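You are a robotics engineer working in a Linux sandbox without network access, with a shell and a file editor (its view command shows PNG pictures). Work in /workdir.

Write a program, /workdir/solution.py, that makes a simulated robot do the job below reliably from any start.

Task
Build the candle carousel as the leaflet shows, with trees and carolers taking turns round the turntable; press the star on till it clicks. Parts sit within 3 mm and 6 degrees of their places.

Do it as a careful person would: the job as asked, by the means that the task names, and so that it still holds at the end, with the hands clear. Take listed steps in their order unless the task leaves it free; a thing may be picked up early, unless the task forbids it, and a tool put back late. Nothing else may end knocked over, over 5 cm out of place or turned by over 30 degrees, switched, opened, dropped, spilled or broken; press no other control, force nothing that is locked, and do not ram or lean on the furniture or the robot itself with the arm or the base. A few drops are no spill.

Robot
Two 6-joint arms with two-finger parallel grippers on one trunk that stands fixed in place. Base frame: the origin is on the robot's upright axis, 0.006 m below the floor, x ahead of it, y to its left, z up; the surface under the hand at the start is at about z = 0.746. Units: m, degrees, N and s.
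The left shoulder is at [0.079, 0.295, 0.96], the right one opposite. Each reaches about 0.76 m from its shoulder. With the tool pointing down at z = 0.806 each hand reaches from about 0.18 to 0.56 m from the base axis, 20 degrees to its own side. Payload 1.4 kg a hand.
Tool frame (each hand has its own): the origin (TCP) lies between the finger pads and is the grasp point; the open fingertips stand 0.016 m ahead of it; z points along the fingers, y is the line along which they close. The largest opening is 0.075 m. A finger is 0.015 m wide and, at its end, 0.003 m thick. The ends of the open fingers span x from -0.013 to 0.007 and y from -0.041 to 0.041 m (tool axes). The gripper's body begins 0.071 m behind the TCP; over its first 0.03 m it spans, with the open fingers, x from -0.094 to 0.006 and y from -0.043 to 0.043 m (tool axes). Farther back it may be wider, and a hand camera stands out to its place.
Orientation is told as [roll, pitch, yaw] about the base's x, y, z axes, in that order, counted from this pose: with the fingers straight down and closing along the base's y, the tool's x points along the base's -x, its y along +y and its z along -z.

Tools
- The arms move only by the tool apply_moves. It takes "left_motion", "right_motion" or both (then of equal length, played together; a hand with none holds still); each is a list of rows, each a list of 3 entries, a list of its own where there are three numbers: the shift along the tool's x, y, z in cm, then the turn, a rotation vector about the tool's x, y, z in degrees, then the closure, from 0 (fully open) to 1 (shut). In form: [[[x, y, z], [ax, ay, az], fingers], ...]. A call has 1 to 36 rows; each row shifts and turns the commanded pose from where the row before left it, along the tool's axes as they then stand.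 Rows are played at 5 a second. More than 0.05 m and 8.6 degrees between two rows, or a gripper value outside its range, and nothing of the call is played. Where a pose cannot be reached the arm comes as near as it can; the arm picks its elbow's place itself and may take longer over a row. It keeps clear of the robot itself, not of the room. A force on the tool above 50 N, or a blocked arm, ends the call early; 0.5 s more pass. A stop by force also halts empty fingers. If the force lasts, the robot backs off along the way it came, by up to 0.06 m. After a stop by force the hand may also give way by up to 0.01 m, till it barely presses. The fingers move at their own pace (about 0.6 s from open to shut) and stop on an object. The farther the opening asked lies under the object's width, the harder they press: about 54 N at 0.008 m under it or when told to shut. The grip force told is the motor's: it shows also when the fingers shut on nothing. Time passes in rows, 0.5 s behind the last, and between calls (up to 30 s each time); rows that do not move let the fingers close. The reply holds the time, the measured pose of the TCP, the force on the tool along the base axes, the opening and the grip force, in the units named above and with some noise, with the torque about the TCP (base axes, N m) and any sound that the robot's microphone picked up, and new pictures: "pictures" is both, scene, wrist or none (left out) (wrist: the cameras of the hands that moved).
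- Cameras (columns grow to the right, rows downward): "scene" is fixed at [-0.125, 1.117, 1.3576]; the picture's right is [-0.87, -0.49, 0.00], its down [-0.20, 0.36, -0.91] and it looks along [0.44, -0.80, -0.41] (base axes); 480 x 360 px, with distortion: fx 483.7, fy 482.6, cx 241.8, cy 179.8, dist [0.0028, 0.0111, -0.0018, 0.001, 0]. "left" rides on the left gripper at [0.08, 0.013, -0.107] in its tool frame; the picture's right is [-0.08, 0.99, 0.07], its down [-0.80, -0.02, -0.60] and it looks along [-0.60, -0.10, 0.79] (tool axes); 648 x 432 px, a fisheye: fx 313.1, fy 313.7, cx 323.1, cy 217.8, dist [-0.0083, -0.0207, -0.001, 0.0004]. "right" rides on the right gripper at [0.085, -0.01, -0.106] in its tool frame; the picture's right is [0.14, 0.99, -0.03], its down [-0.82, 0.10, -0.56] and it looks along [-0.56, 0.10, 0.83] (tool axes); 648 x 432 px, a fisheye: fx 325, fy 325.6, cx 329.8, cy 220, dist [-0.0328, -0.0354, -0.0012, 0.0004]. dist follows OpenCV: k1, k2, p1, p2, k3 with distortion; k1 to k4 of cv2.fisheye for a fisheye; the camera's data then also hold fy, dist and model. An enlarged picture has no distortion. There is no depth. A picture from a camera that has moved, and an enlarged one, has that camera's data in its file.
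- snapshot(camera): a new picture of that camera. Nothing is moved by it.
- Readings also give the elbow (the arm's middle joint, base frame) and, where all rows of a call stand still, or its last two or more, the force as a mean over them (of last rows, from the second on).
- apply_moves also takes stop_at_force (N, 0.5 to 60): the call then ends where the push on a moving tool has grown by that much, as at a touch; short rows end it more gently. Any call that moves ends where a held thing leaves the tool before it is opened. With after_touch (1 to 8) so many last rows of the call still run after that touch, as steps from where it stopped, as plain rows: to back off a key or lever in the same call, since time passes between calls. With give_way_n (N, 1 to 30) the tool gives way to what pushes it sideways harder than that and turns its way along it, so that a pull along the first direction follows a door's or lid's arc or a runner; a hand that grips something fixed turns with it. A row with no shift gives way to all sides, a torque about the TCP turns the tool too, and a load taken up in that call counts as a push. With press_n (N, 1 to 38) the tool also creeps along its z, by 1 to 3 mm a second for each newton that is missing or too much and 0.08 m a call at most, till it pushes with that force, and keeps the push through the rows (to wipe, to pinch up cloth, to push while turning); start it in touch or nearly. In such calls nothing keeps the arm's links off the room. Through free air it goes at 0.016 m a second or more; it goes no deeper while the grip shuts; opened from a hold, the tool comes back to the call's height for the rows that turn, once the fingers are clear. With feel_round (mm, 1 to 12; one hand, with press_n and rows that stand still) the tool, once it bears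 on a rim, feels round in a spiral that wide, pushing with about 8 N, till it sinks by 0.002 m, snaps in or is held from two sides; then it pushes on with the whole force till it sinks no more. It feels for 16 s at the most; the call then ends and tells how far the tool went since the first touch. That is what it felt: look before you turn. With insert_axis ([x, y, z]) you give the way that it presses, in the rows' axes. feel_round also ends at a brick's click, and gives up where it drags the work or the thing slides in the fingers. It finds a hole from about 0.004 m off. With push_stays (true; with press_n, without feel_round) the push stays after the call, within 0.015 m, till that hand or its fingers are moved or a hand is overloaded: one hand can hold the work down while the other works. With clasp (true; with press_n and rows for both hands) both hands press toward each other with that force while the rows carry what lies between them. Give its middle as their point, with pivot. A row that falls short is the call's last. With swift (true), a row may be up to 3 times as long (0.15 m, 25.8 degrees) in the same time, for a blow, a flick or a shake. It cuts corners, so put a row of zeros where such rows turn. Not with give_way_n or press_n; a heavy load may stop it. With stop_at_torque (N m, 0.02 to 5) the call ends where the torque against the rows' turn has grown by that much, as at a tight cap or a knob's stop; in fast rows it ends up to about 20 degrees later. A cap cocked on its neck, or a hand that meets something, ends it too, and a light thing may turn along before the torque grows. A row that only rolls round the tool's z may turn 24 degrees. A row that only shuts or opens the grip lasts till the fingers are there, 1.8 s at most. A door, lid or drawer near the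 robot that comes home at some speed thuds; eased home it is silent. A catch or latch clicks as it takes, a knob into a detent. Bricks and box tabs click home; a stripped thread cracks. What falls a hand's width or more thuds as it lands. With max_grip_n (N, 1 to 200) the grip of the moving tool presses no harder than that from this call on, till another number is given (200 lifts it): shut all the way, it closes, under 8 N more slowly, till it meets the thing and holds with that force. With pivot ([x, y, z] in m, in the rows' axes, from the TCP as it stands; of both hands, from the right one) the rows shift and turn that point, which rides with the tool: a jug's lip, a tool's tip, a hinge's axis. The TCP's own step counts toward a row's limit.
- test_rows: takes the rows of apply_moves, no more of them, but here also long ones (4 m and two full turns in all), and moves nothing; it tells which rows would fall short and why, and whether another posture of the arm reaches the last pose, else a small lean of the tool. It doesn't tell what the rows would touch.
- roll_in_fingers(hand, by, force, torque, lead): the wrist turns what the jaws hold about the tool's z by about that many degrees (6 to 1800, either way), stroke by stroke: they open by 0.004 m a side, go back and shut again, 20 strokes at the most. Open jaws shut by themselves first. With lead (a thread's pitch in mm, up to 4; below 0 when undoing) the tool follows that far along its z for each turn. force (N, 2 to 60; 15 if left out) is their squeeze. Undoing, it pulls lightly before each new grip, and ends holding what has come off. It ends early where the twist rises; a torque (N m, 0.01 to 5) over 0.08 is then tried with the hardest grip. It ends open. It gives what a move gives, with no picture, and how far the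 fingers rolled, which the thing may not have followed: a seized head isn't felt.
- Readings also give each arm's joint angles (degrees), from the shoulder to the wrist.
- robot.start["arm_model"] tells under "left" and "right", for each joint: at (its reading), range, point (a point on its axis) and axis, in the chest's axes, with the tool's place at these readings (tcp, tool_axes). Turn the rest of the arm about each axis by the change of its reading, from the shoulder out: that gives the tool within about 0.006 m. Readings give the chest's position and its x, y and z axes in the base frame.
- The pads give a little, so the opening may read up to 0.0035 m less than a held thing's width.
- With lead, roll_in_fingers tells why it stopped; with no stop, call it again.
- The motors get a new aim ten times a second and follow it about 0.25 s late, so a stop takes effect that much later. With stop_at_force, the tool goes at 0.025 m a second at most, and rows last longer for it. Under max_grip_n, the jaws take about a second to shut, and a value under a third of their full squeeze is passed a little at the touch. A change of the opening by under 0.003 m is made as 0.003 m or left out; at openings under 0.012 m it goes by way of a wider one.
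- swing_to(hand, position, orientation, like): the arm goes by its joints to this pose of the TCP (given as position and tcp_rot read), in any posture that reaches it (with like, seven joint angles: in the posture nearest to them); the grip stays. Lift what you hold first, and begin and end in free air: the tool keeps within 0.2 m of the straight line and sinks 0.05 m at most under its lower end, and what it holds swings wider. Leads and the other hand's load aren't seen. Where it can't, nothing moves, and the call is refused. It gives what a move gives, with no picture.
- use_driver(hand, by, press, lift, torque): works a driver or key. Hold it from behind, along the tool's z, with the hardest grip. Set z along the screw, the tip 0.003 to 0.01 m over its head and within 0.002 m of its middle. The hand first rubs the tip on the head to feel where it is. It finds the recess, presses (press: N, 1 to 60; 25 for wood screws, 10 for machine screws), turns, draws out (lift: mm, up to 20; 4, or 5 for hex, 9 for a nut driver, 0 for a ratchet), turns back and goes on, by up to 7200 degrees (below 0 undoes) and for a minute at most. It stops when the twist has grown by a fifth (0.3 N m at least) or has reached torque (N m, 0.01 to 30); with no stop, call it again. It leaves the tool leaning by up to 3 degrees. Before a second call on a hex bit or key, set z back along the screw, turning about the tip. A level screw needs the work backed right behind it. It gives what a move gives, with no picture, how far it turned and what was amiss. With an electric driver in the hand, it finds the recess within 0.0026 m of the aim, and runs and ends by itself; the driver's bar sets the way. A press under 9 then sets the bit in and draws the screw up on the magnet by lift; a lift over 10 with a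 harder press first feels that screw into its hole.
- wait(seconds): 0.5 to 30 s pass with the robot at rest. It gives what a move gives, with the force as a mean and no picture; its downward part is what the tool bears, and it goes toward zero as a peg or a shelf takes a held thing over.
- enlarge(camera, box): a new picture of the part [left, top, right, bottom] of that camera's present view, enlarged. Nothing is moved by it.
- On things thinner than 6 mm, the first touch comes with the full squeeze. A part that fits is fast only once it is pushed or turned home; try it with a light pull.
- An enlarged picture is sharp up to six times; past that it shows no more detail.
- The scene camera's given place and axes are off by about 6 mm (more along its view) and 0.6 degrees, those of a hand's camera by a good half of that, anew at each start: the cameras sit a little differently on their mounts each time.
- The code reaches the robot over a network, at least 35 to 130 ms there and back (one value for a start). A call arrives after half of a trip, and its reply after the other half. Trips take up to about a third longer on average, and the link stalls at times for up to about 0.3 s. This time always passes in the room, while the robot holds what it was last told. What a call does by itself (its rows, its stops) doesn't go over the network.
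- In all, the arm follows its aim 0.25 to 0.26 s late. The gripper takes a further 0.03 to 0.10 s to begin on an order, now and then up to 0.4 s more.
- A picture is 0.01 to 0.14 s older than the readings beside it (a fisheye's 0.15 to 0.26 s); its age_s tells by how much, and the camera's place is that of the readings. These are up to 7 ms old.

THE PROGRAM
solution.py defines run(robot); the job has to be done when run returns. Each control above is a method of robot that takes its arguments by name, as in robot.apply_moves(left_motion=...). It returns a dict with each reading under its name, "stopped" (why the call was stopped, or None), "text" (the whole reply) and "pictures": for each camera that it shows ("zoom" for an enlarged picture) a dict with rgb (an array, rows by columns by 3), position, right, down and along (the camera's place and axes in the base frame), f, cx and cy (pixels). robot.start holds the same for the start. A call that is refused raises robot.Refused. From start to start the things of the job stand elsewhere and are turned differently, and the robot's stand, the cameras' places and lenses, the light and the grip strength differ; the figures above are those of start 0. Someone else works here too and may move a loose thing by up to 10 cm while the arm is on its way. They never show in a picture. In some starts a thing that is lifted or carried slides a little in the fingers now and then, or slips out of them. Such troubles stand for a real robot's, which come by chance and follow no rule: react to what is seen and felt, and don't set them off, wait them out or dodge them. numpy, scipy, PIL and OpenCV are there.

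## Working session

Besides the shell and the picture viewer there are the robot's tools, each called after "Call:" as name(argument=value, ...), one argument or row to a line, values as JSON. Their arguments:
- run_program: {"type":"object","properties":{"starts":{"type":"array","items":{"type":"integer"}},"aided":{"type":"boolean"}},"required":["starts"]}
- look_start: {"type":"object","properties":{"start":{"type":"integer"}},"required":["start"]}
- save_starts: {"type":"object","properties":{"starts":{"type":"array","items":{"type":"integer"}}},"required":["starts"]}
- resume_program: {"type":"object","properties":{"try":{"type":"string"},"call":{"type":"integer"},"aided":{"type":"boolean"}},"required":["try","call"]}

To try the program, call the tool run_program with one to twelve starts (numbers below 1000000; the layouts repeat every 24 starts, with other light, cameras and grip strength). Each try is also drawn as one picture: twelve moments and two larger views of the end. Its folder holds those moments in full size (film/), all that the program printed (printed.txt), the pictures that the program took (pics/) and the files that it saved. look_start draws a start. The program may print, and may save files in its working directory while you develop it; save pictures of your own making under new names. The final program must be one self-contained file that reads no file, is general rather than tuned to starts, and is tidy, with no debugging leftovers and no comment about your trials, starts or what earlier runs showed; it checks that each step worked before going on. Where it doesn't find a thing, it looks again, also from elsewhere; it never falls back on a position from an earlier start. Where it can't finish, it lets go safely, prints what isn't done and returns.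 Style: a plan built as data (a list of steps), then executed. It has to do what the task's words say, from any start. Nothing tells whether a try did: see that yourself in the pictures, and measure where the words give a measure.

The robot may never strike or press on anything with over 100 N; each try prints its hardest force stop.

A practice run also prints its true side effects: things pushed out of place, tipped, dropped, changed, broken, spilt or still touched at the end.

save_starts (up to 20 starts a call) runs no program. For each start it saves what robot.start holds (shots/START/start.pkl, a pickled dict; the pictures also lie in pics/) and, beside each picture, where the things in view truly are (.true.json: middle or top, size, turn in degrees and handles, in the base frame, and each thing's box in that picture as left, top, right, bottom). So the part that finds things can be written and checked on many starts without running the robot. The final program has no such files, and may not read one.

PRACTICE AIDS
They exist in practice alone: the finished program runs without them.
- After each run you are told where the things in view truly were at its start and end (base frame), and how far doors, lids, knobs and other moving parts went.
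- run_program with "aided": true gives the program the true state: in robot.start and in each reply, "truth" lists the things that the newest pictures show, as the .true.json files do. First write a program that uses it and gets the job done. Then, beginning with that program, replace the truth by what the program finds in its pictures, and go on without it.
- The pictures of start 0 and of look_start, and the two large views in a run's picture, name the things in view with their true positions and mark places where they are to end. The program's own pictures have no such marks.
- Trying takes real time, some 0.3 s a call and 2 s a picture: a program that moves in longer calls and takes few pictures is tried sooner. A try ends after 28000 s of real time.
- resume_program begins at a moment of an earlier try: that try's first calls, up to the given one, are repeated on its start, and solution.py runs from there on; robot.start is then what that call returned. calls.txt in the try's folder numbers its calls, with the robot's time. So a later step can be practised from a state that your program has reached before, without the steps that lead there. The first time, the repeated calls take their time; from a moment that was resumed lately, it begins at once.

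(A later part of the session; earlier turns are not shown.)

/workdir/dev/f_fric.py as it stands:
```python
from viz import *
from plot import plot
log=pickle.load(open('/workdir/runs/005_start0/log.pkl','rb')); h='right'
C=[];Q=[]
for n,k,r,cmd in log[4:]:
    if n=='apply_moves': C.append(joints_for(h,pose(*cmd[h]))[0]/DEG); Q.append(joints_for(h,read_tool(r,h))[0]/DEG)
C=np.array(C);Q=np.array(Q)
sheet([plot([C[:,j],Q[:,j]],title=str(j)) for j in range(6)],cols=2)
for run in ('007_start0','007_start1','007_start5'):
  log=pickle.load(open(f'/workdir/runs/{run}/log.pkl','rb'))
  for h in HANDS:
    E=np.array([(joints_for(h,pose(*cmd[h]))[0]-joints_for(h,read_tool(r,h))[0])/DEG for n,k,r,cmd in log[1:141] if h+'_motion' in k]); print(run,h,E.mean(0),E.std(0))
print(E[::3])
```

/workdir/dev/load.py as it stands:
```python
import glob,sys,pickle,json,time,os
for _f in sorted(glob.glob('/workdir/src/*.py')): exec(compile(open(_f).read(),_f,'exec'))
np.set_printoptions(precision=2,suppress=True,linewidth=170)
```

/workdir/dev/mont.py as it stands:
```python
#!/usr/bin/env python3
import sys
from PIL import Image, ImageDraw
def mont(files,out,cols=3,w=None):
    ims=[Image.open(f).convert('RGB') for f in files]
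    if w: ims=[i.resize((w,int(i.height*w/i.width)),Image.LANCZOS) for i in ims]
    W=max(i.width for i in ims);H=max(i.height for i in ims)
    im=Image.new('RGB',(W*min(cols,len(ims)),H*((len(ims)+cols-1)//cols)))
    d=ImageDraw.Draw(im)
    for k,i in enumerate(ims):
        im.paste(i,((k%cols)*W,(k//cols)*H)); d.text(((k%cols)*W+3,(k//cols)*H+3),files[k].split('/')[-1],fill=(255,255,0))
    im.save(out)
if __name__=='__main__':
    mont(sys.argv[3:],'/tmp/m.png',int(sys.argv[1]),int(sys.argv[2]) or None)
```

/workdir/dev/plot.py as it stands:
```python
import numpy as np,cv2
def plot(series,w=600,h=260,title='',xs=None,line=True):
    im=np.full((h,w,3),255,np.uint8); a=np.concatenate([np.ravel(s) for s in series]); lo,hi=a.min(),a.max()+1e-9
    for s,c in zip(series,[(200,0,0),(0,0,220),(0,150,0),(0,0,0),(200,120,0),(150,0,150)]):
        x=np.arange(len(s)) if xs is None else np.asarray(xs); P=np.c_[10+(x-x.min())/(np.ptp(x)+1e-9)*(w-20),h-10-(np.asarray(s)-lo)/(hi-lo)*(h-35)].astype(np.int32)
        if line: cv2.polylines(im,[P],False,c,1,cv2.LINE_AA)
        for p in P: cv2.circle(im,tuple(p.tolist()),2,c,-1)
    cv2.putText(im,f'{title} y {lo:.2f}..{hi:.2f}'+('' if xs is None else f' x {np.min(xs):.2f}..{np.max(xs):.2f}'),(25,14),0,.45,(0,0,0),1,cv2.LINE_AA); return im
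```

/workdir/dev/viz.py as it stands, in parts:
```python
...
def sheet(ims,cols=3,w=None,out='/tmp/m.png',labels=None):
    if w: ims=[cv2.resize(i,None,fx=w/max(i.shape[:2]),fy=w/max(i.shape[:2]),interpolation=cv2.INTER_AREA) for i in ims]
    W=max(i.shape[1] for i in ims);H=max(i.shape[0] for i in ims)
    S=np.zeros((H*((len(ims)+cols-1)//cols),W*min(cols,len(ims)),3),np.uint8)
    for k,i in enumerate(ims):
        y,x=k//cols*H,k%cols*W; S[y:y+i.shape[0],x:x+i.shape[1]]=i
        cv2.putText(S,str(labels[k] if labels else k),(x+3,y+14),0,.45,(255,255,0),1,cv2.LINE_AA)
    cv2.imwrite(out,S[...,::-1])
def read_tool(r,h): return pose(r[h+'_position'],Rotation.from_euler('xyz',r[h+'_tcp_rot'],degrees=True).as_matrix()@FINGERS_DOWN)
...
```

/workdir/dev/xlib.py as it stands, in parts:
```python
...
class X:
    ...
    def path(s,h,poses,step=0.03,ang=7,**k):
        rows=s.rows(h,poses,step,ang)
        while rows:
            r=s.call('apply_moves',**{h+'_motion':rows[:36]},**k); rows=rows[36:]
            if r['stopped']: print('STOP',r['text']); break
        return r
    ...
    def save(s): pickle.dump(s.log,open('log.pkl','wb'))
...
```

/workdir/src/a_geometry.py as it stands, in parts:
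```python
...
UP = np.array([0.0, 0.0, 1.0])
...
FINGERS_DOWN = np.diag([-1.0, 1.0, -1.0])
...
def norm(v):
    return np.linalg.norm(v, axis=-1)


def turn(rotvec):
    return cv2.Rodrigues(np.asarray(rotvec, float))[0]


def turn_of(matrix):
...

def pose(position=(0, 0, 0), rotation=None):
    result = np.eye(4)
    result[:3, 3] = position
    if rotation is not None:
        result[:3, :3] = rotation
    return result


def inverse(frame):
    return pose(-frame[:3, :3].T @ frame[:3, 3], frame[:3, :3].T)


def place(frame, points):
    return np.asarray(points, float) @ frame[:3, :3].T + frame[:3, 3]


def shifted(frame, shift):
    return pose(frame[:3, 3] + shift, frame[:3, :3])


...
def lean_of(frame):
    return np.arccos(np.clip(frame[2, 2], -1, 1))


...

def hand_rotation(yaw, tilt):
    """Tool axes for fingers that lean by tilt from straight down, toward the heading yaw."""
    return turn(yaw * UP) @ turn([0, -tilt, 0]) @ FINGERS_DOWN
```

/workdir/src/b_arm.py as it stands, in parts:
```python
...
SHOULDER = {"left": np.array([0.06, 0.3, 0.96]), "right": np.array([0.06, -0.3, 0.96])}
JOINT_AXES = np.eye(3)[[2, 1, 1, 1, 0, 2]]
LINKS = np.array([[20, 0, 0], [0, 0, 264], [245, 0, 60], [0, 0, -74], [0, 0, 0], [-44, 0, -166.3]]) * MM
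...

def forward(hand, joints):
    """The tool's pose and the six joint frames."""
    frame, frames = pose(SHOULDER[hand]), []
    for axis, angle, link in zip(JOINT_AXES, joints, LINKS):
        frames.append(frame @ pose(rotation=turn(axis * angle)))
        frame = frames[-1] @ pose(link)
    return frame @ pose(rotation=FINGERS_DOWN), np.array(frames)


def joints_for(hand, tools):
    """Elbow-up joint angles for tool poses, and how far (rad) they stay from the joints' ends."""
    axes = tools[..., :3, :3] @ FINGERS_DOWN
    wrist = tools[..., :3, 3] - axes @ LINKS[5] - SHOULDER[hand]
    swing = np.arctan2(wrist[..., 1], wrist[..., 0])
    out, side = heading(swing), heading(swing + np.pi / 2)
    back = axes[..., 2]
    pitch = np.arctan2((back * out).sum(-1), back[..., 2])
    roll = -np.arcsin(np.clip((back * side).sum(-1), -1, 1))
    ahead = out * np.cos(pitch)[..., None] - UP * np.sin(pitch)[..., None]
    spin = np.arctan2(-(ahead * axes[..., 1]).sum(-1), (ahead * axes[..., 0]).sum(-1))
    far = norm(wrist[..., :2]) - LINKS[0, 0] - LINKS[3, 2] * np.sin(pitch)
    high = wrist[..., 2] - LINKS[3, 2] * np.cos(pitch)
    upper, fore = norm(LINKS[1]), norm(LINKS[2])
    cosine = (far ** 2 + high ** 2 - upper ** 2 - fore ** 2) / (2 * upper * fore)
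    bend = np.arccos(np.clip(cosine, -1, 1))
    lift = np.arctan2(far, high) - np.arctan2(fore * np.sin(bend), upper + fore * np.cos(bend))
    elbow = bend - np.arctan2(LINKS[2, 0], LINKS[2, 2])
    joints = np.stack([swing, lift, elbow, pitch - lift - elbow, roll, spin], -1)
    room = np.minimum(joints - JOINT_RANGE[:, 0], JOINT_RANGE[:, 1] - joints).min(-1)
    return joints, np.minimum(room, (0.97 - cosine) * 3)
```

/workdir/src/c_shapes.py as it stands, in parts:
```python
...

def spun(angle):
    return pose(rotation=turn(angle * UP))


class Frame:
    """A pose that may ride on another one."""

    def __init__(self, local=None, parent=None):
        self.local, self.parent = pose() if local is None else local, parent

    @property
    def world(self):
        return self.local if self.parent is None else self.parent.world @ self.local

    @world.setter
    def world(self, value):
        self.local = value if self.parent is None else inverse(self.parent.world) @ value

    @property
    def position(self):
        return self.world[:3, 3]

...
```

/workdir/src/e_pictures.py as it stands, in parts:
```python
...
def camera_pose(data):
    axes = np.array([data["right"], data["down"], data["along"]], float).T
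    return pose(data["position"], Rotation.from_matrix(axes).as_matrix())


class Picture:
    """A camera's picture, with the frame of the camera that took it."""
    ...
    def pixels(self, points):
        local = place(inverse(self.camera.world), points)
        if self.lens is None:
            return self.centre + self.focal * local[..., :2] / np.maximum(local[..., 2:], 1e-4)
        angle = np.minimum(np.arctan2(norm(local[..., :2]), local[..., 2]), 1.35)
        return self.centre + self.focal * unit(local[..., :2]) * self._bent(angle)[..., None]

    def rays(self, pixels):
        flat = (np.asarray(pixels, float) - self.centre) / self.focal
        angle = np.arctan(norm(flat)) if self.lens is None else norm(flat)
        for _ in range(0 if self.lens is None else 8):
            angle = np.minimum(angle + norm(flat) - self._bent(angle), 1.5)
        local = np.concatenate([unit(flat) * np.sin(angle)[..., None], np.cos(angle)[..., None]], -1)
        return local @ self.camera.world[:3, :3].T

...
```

View /tmp/m.png

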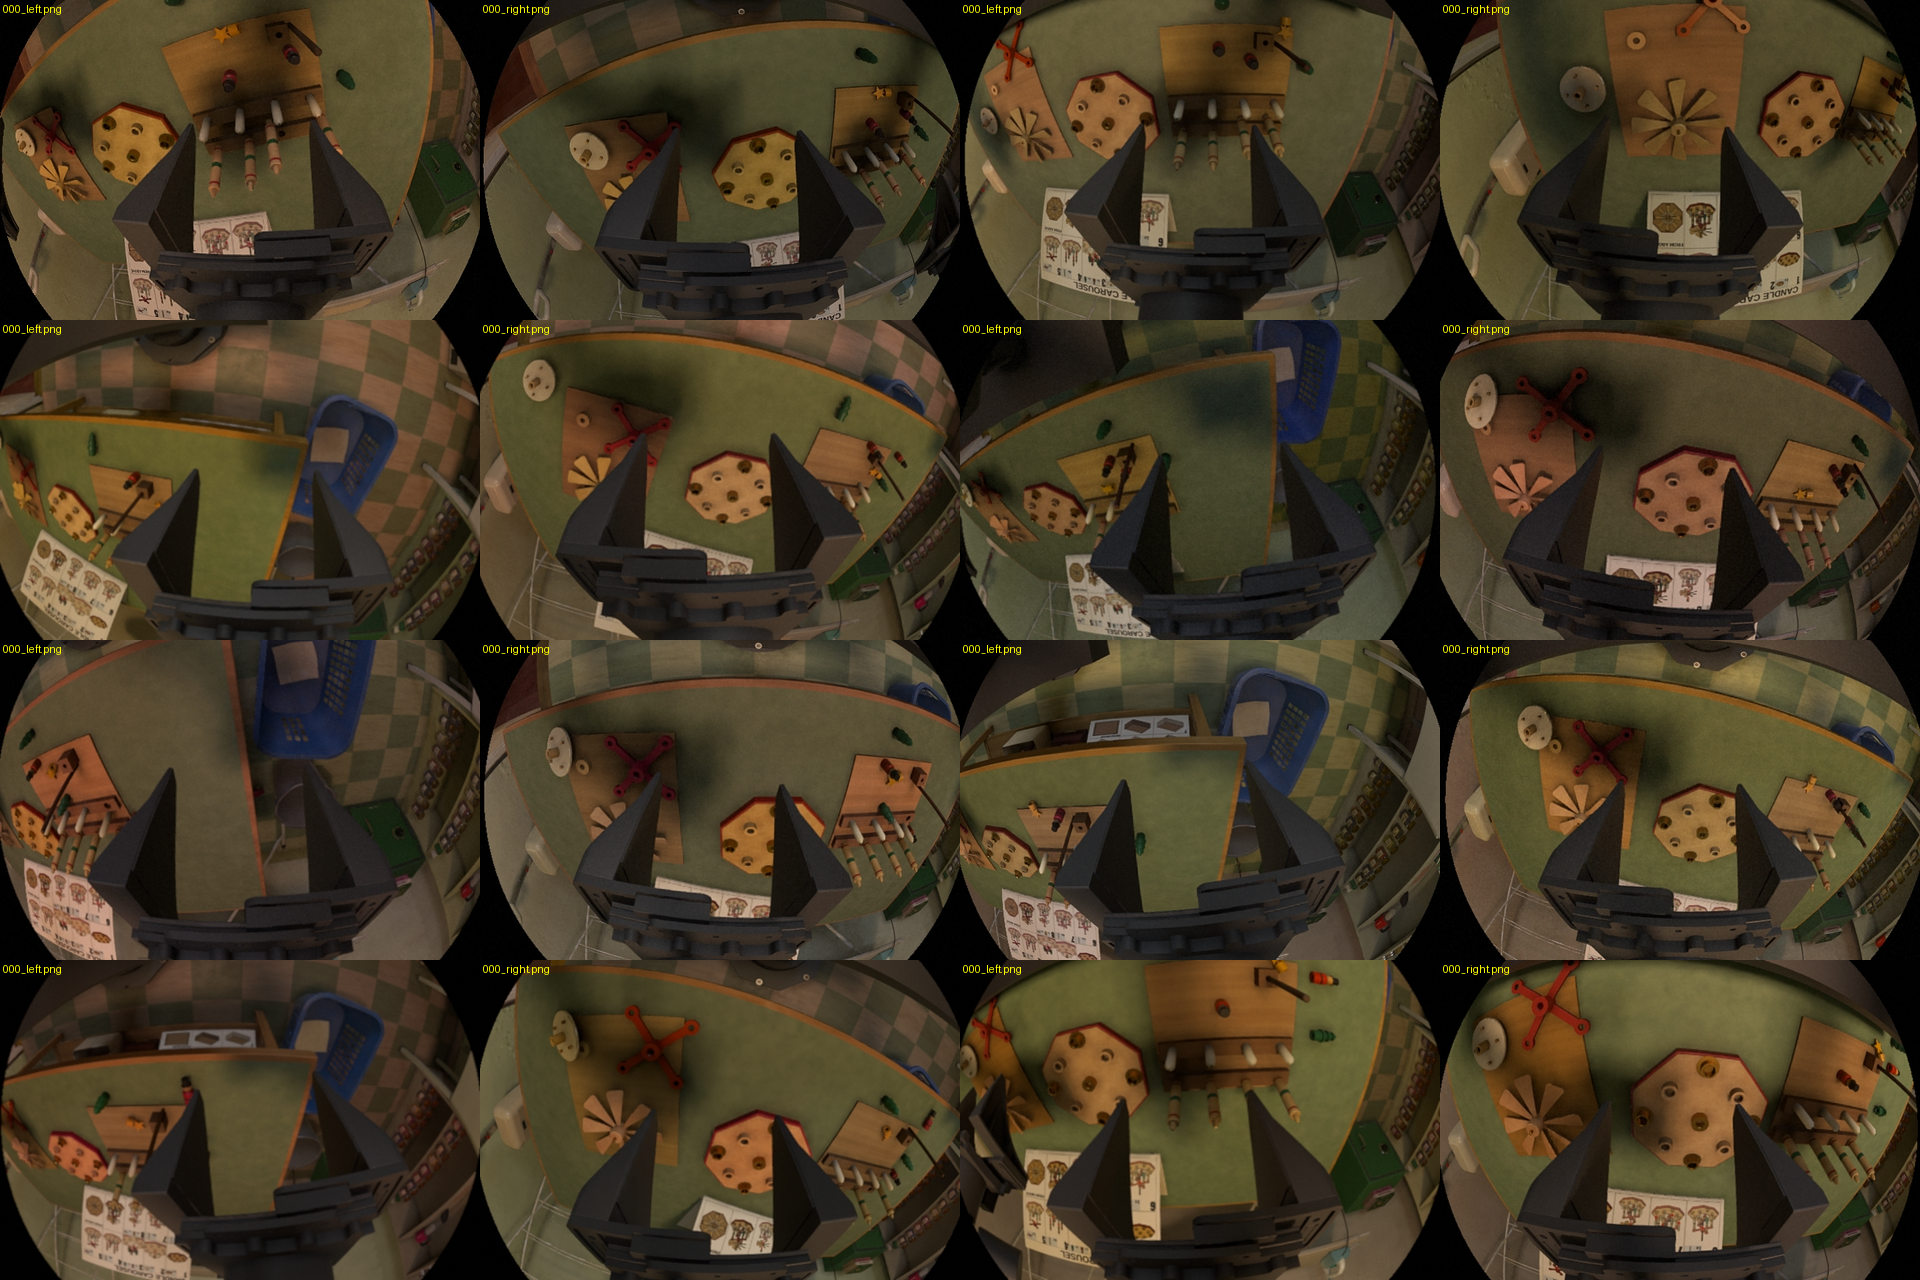

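```bash
cd /workdir/dev && python f_fric.py; cat > /tmp/kp.py <<'E'
import sys; sys.path.insert(0,'/workdir/dev')
from viz import *
for run in ('007_start0','007_start1'):
  log=pickle.load(open(f'/workdir/runs/{run}/log.pkl','rb'))
  for h in HANDS:
    E=[];T=[]
    for n,k,r,cmd in log[1:]:
        if h+'_motion' not in k: continue
        q=joints_for(h,read_tool(r,h))[0]; t,fr=forward(h,q)
        ax=np.einsum('jab,jb->ja',fr[:,:3,:3],JOINT_AXES); J=np.c_[np.cross(ax,t[:3,3]-fr[:,:3,3]),ax]
        E.append(joints_for(h,pose(*cmd[h]))[0]-q); T.append(-J@np.r_[r[h+'_contact_force'],r[h+'_torque']])
        if r['stopped']: E.pop();T.pop();break
    E=np.array(E);T=np.array(T); print(run,h,[ (round(np.polyfit(E[:,j],T[:,j],1)[0]),round(np.corrcoef(E[:,j],T[:,j])[0,1],2).item()) for j in range(6)])
E
python /tmp/kp.py
```

```text
007_start0 left [ 0.01  0.15 -0.34  0.35 -0.03  0.13] [0.18 0.43 0.56 0.34 0.24 0.31]
007_start0 right [ 0.13  0.12 -0.21  0.16 -0.03 -0.01] [0.18 0.35 0.36 0.24 0.21 0.22]
007_start1 left [-0.08  0.14 -0.17  0.15  0.07  0.1 ] [0.19 0.32 0.37 0.34 0.19 0.34]
007_start1 right [-0.14  0.24 -0.3   0.2   0.17  0.18] [0.23 0.52 0.74 0.53 0.26 0.23]
007_start5 left [-0.    0.17 -0.39  0.34  0.03  0.1 ] [0.17 0.38 0.43 0.28 0.18 0.24]
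007_start5 right [-0.06 -0.05  0.09  0.09  0.06  0.1 ] [0.21 0.36 0.4  0.38 0.24 0.31]
[[-0.22  0.23 -0.37  0.49  0.27  0.54]
 [ 0.05  0.07 -0.07  0.18 -0.02 -0.25]
 [ 0.13  0.09 -0.07  0.2  -0.18 -0.14]
 [ 0.23  0.05  0.46 -0.37 -0.38 -0.  ]
 [-0.25 -0.45  0.28 -0.19  0.33 -0.11]
 [-0.16 -0.5   0.51 -0.5   0.02 -0.27]
 [ 0.05 -0.03  0.06 -0.07  0.04  0.14]
 [-0.43 -0.06 -0.2   0.4   0.51  0.58]
 [-0.13  0.16  0.12  0.13  0.03  0.09]
 [-0.15  0.58 -0.64  0.64 -0.18 -0.6 ]]
007_start0 left [(14, 0.18), (-35, -0.58), (31, 0.36), (-22, -0.2), (-3, -0.12), (8, 0.48)]
007_start0 right [(29, 0.51), (-3, -0.1), (7, 0.24), (1, 0.04), (11, 0.64), (1, 0.15)]
007_start1 left [(-6, -0.1), (-8, -0.19), (13, 0.17), (3, 0.04), (-1, -0.04), (4, 0.31)]
007_start1 right [(10, 0.34), (0, -0.02), (0, -0.07), (1, 0.1), (-5, -0.33), (0, 0.2)]
```

View /tmp/m.png

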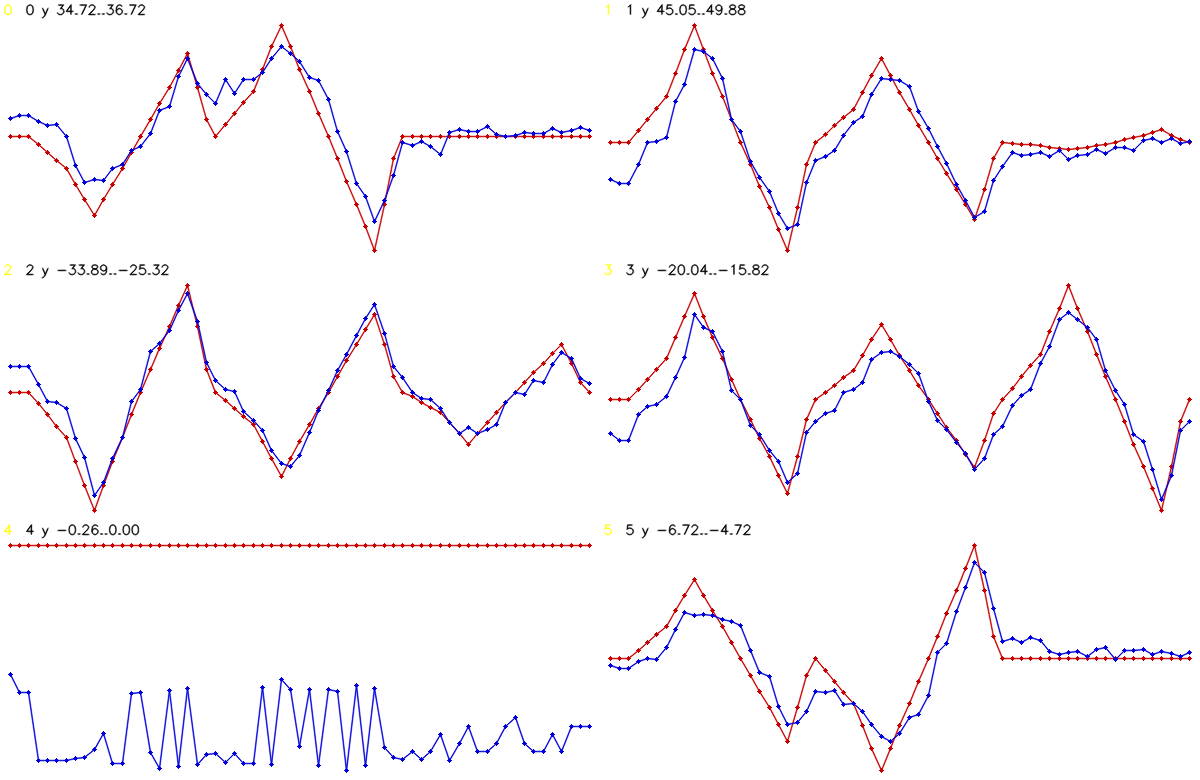

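```bash
cd /workdir/dev && cat > /tmp/c.py <<'E'
import sys; sys.path.insert(0,'/workdir/dev')
from viz import *
ims=[]
for s,h in ((2,'left'),(3,'right'),(6,'right'),(9,'right'),(18,'right'),(20,'left')):
    im=cv2.imread(f'/workdir/shots/{s}/pics/000_{h}.png')[:330,:,::-1]
    L=np.log(cv2.GaussianBlur(im.astype(np.float32),(0,0),1)+6)
    a=L[...,0]-L[...,1]; b=L[...,1]-L[...,2]
    cm=lambda v,lo,hi:cv2.applyColorMap(np.clip((v-lo)/(hi-lo)*255,0,255).astype(np.uint8),cv2.COLORMAP_TURBO)[...,::-1]
    ims+=[np.clip(im*1.7,0,255).astype(np.uint8),cm(a,-.6,1.4),cm(b,-.3,1.7)]
sheet(ims,3,520)
E
python /tmp/c.py
```

```text
(no output)
```

View /tmp/m.png

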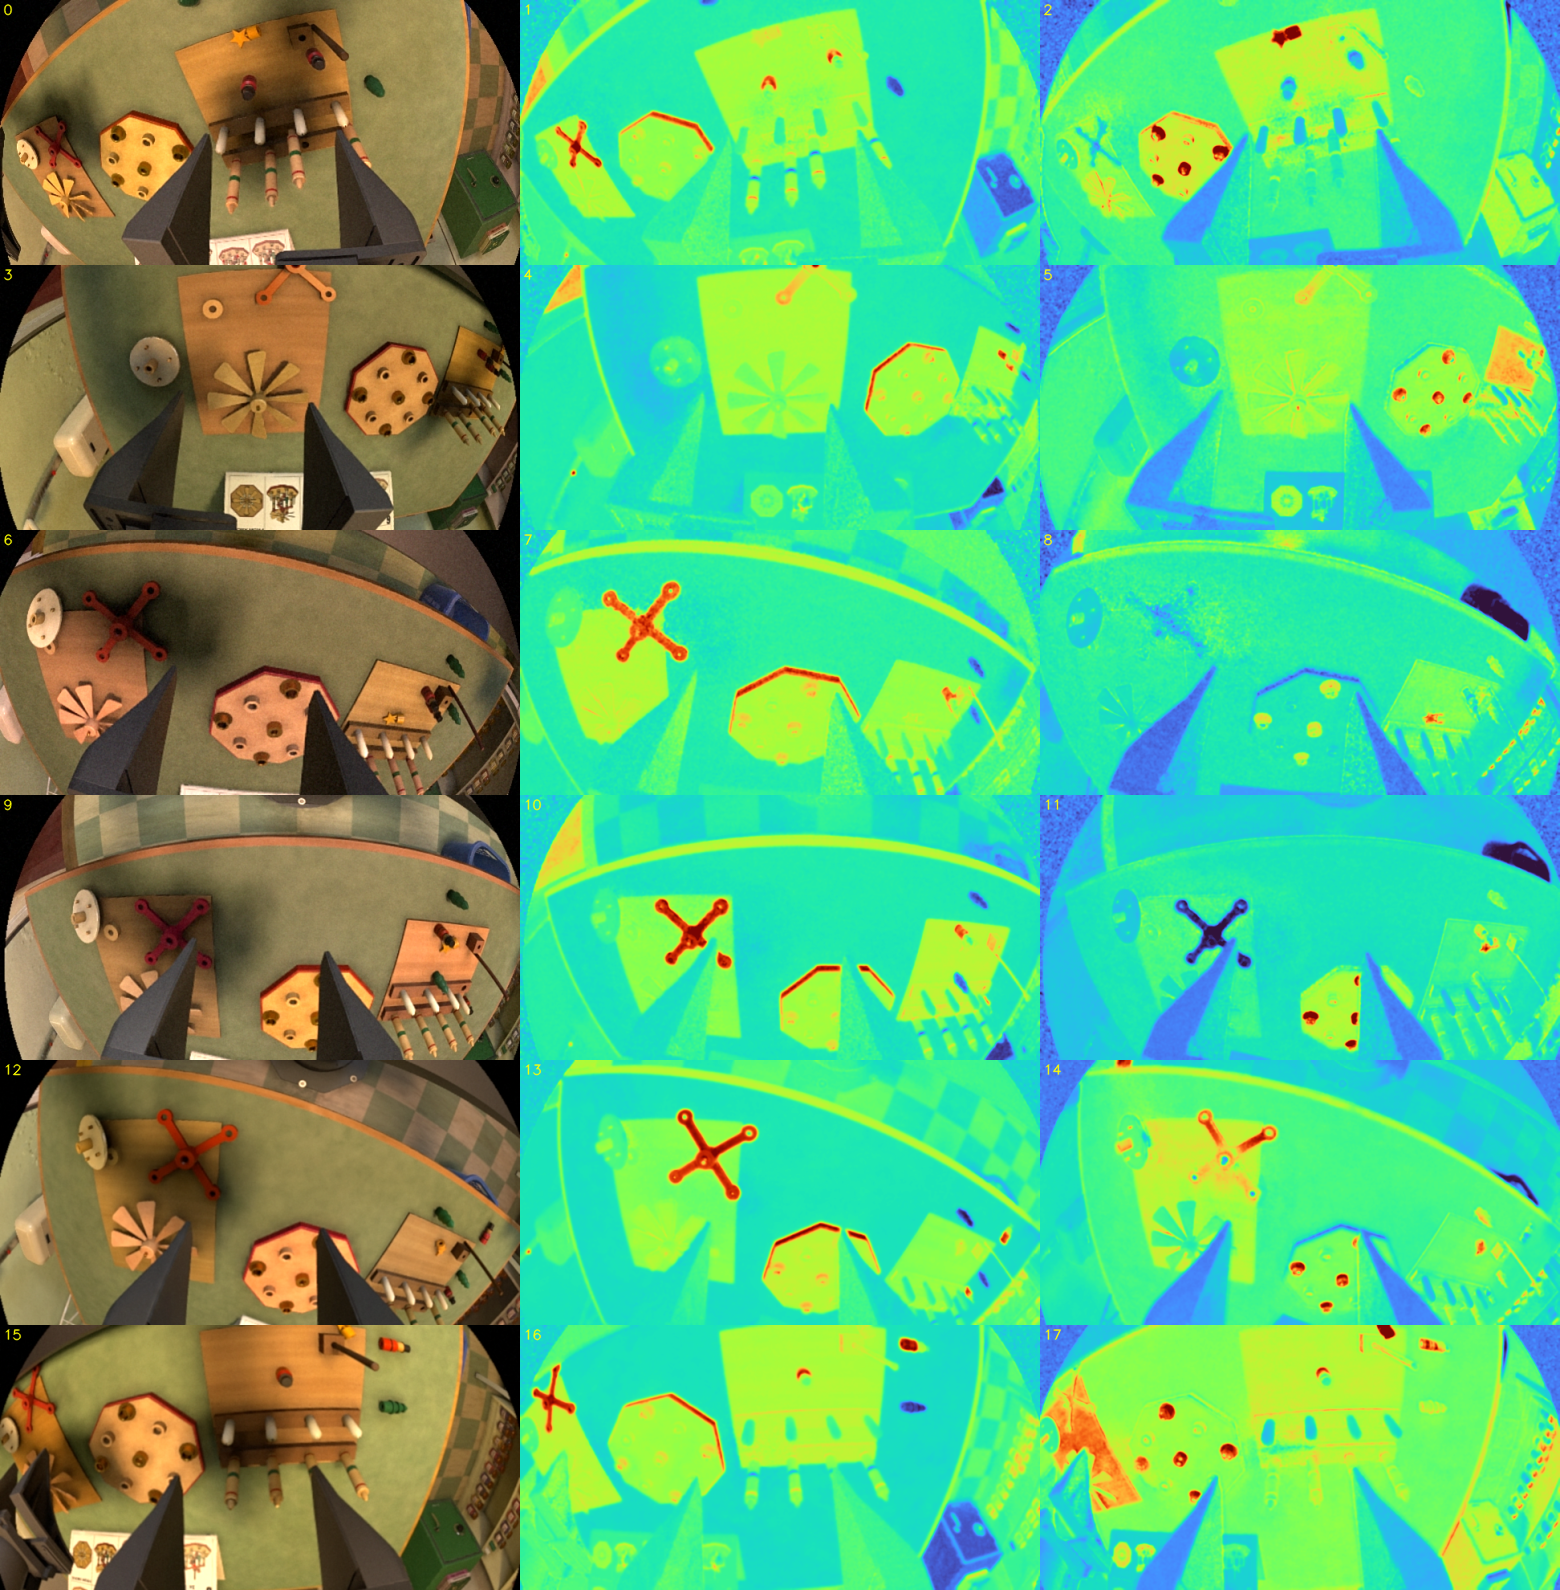

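```bash
cd /workdir && df -h . | tail -1 && du -sh runs shots && python - <<'E'
import re
s=open('src/b_arm.py').read()
a=s.index('def forward'); b=s.index('def joints_for')
s=s[:a]+'''def forward(hand, joints):
    """The six joint frames and, last, the tool's pose."""
    joints = np.asarray(joints, float)
    frame, frames = pose(SHOULDER[hand]), []
    for k, (axis, link) in enumerate(zip(JOINT_AXES, LINKS)):
        skew, angle = np.pad(np.cross(np.eye(3), axis), (0, 1)), joints[..., k, None, None]
        frames.append(frame @ (np.eye(4) + np.sin(angle) * skew + (1 - np.cos(angle)) * (skew @ skew)))
        frame = frames[-1] @ pose(link)
    return np.stack(frames + [frame @ pose(rotation=FINGERS_DOWN)], -3)


def tool_pose(hand, joints):
    return forward(hand, joints)[..., 6, :, :]


def jacobian(hand, joints, point):
    """The twist at a point of the tool for a turn of each joint, as columns."""
    frames = forward(hand, joints)[:6]
    axes = np.einsum("jab,jb->ja", frames[:, :3, :3], JOINT_AXES)
    return np.c_[np.cross(axes, point - frames[:, :3, 3]), axes].T


'''+s[b:]
open('src/b_arm.py','w').write(s)

s=open('src/a_geometry.py').read()
s=s.replace('''def turn(rotvec):
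    return cv2.Rodrigues(np.asarray(rotvec, float))[0]
''','''def turn(rotvec):
    rotvec = np.asarray(rotvec, float)
    return cv2.Rodrigues(rotvec)[0] if rotvec.ndim == 1 else Rotation.from_rotvec(rotvec).as_matrix()
''')
s=s.replace('''def pose(position=(0, 0, 0), rotation=None):
    result = np.eye(4)
    result[:3, 3] = position
    if rotation is not None:
        result[:3, :3] = rotation
    return result
''','''def pose(position=(0, 0, 0), rotation=np.eye(3)):
    result = np.zeros(max(np.shape(position)[:-1], np.shape(rotation)[:-2]) + (4, 4))
    result[..., :3, :3], result[..., :3, 3], result[..., 3, 3] = rotation, position, 1
    return result
''')
s=s.replace('''def inverse(frame):
    return pose(-frame[:3, :3].T @ frame[:3, 3], frame[:3, :3].T)
''','''def inverse(frame):
    return np.linalg.inv(frame)
''')
s=s.replace('''    return np.asarray(points, float) @ frame[:3, :3].T + frame[:3, 3]
''','''    origin = frame[:3, 3] if frame.ndim == 2 else frame[..., None, :3, 3]
    return np.asarray(points, float) @ frame[..., :3, :3].swapaxes(-1, -2) + origin
''')
s=s.replace("return pose(frame[:3, 3] + shift, frame[:3, :3])","return pose(frame[..., :3, 3] + shift, frame[..., :3, :3])")
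s=s.replace("return np.arccos(np.clip(frame[2, 2], -1, 1))","return np.arccos(np.clip(frame[..., 2, 2], -1, 1))")
a=s.index('def hand_rotation')
s=s[:a]+'''def spun(angle):
    return pose(rotation=turn(np.multiply.outer(angle, UP)))


def pitched(angle):
    return pose(rotation=turn(np.multiply.outer(angle, [0, 1, 0])))


def hand_pose(position, yaw, tilt):
    """The tool with its fingers leaning by tilt from straight down, toward the heading yaw."""
    return pose(position) @ spun(yaw) @ pitched(-tilt) @ pose(rotation=FINGERS_DOWN)


def grid(*values):
    """All combinations of the values, as one array for each."""
    return [a.ravel() for a in np.meshgrid(*values, indexing="ij")]


def ramp(value, zero, one):
    return np.clip((value - zero) / (one - zero), 0, 1)
'''
open('src/a_geometry.py','w').write(s)
s=open('src/c_shapes.py').read()
s=s.replace('''def spun(angle):
    return pose(rotation=turn(angle * UP))


''','')
open('src/c_shapes.py','w').write(s)
E
cd shots; /workdir/dev/mont.py 4 480 $(for s in 1 2 3 5 7 8 10 11 12 14 15 20; do echo $s/pics/000_scene.png; done); python - <<'E'
from PIL import Image; import numpy as np
i=np.array(Image.open('/tmp/m.png'))/255.; Image.fromarray((i**.55*255).astype('uint8')).save('/tmp/m.png')
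E
```

```text
/dev/vda        252G  2.1G   80G   3% /
529M	runs
125M	shots
```

View /tmp/m.png

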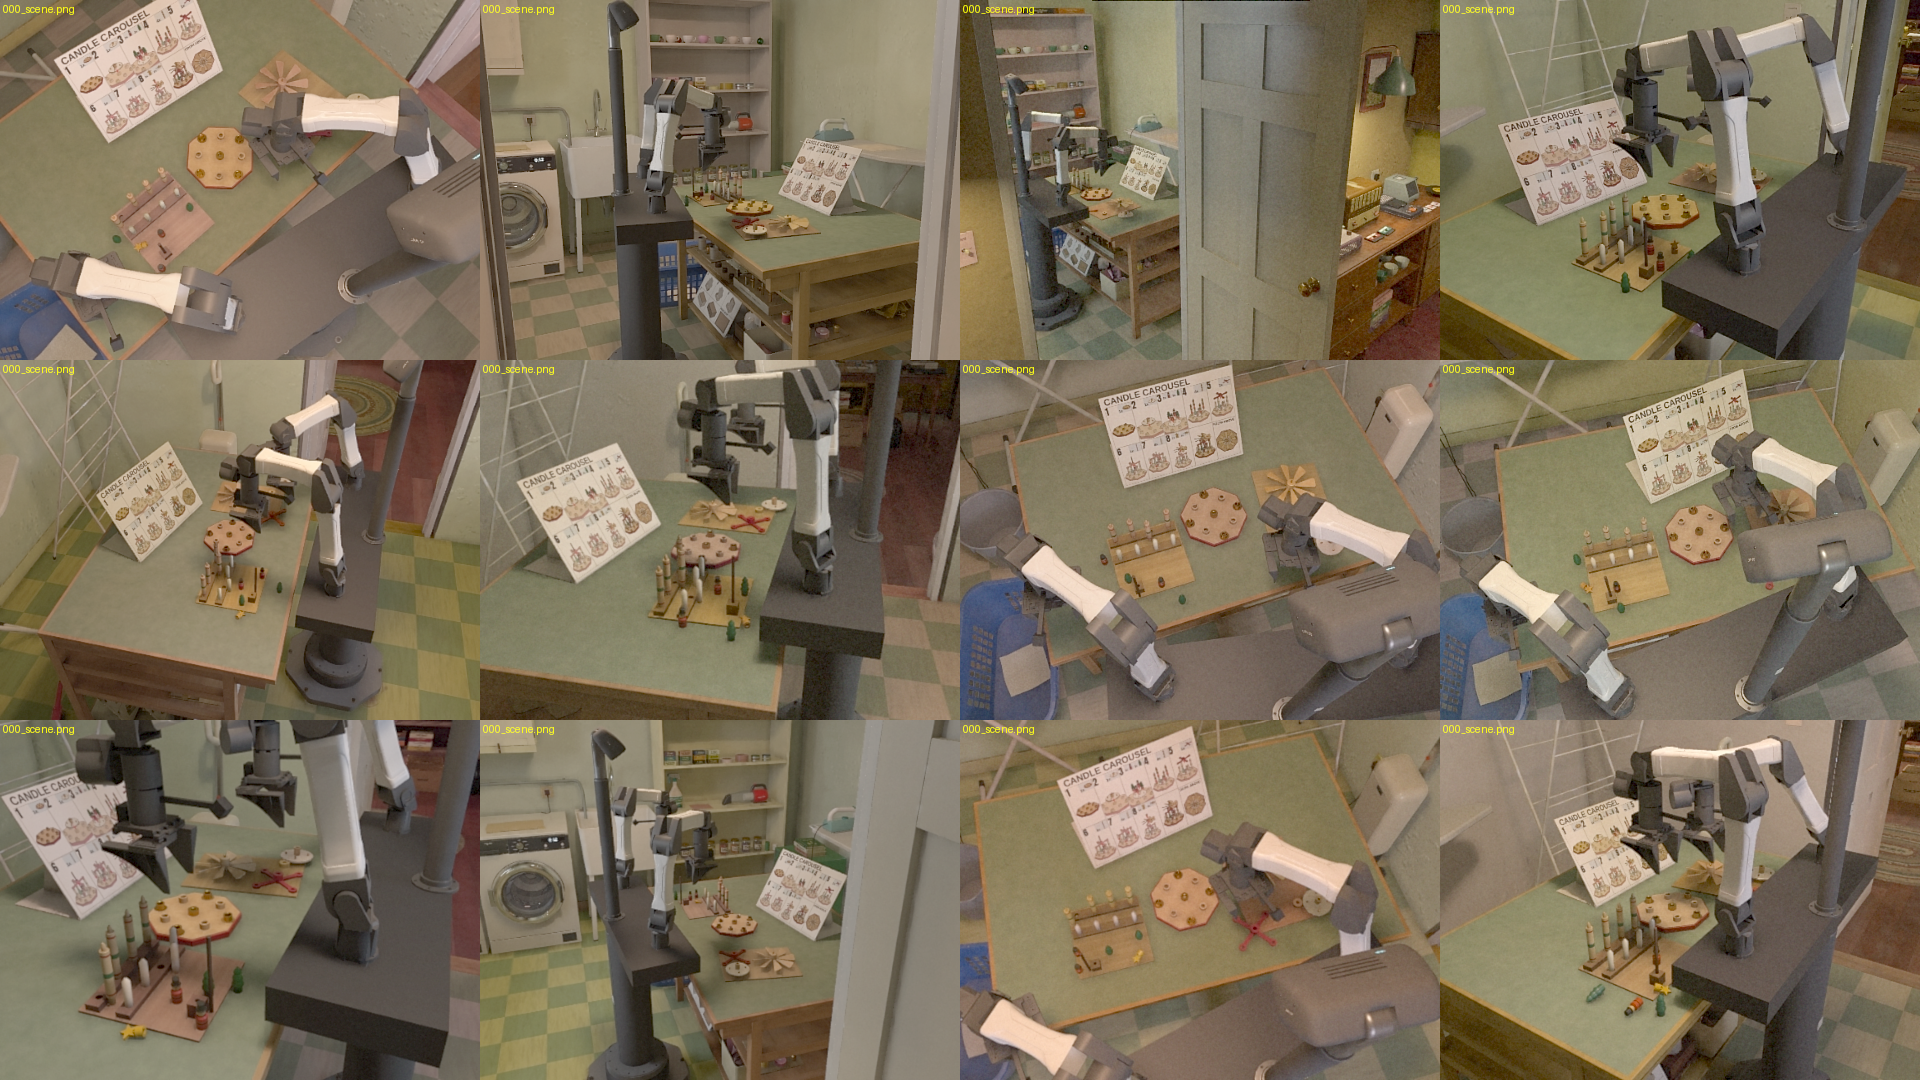

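```bash
cd /workdir/dev && cat > /tmp/c.py <<'E'
import sys; sys.path.insert(0,'/workdir/dev')
from viz import *
def tri(obs):
    A=np.zeros((3,3));b=np.zeros(3)
    for s,px in obs:
        d=pickle.load(open(f'/workdir/shots/{s}/start.pkl','rb'))['pictures']['scene']; p=Picture(d,Frame(camera_pose(d))); r=p.rays(px); M=np.eye(3)-np.outer(r,r); A+=M;b+=M@p.camera.position
    return np.linalg.solve(A,b)*1000
print(tri([(5,(222,284)),(12,(267,268)),(20,(232,248)),(8,(281,258)),(7,(297,256))]))
print(tri([(12,(270,305)),(8,(281,281)),(7,(298,271)),(5,(223,306)),(20,(232,268))]))
print(tri([(5,(341,331)),(12,(444,304)),(20,(333,287)),(8,(404,272)),(7,(374,267))]))
print(tri([(5,(405,222)),(12,(432,163)),(20,(388,188)),(10,(380,330)),(1,(353,288))]))
E
python /tmp/c.py
```

```text
[158.1  442.37 858.4 ]
[149.18 457.38 813.51]
[-75.75 414.97 845.76]
[-26.89 -64.03 832.8 ]
```

```bash
cd /workdir/dev && cat > /tmp/c.py <<'E'
import sys; sys.path.insert(0,'/workdir/dev')
from viz import *
def tri(obs):
    A=np.zeros((3,3));b=np.zeros(3);L=[]
    for s,px in obs:
        d=pickle.load(open(f'/workdir/shots/{abs(s)}/start.pkl','rb'))['pictures']['scene']; p=Picture(d,Frame(camera_pose(d)))
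        K=np.array([[d['f'],0,d['cx']],[0,d['fy'],d['cy']],[0,0,1]]); px=cv2.undistortPoints(np.array([[px]],float),K,d['dist'],P=K)[0,0]
        m=np.array([1,np.sign(s),1]); r=p.rays(px)*m; M=np.eye(3)-np.outer(r,r); A+=M;b+=M@(p.camera.position*m); L.append((M,p.camera.position*m))
    x=np.linalg.solve(A,b); return x*1000,np.array([norm(M@(x-c))*1000 for M,c in L])
print(tri([(5,(222,284)),(12,(267,268)),(20,(232,248)),(8,(281,258)),(7,(297,256)),(-2,(213,222)),(-14,(219,238))]))
print(tri([(12,(270,305)),(8,(281,281)),(7,(298,271)),(5,(223,306)),(20,(232,268)),(-2,(213,238))]))
print(tri([(5,(341,331)),(12,(444,304)),(20,(333,287)),(8,(404,272)),(7,(374,267)),(-2,(135,227)),(-14,(152,248))]))
print(tri([(5,(405,222)),(12,(432,163)),(20,(388,188)),(10,(380,330)),(1,(353,288)),(-2,(140,195)),(-14,(132,196))]))
E
python /tmp/c.py
```

```text
(array([157.59, 437.14, 849.6 ]), array([ 8.1 , 11.14,  4.37, 10.84,  6.89,  5.04, 19.22]))
(array([151.4 , 451.08, 806.23]), array([ 7.37, 12.64,  9.29,  3.97,  1.93,  5.46]))
(array([-77.8 , 412.16, 841.54]), array([ 9.77, 12.04,  5.93,  8.88,  6.37, 11.38,  9.3 ]))
(array([-35.64, -64.22, 826.71]), array([22.24, 10.64,  7.94, 74.28, 53.26, 27.55, 29.92]))
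```

```bash
cd /workdir/dev && cat > /tmp/c.py <<'E'
import sys; sys.path.insert(0,'/workdir/dev')
from viz import *
ims=[]
for s in (2,14,12,8,10,1):
    st=pickle.load(open(f'/workdir/shots/{s}/start.pkl','rb')); d=st['pictures']['scene']; p=Picture(d,Frame(camera_pose(d))); print(s,d['position'],d['dist'],st['chest position'])
    im=(255*(p.rgb/255.)**.55).astype(np.uint8); im=cv2.resize(im,None,fx=1.3,fy=1.3)
    B=box((-78,155),(-440,440),(805,850))
    for a,b in B.edges: cv2.line(im,*[tuple((p.pixels(v)*1.3).astype(int).tolist()) for v in (a,b)],(0,255,255),1)
    for h in HANDS:
        fr=forward(h,joints_for(h,read_tool(st,h))[0]); P=(p.pixels(fr[:,:3,3])*1.3).astype(np.int32); cv2.polylines(im,[P],False,(255,0,0),1)
    P=(p.pixels(np.array([[-.04,0,.85],[-.04,0,1.3]]))*1.3).astype(np.int32); cv2.polylines(im,[P],False,(255,255,0),1)
    ims.append(im)
sheet(ims,3)
E
python /tmp/c.py
```

```text
2 [-0.09 -1.93  1.3 ] [-0.01  0.   -0.    0.    0.  ] [0.0001, -0.0002, 0.9599]
14 [-0.35 -1.79  1.71] [ 0.04 -0.    0.    0.    0.  ] [-0.0001, 0.0, 0.9601]
12 [-0.01  0.94  1.28] [ 0.03 -0.01  0.    0.    0.  ] [-0.0001, 0.0, 0.9601]
8 [0.04 1.23 1.43] [ 0.01 -0.    0.   -0.    0.  ] [0.0001, 0.0001, 0.9601]
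10 [-0.17  0.24  2.08] [-0.    0.01 -0.   -0.    0.  ] [0.0001, 0.0, 0.96]
1 [0.01 0.33 2.11] [-0.01  0.01 -0.    0.    0.  ] [0.0001, -0.0, 0.9601]
```

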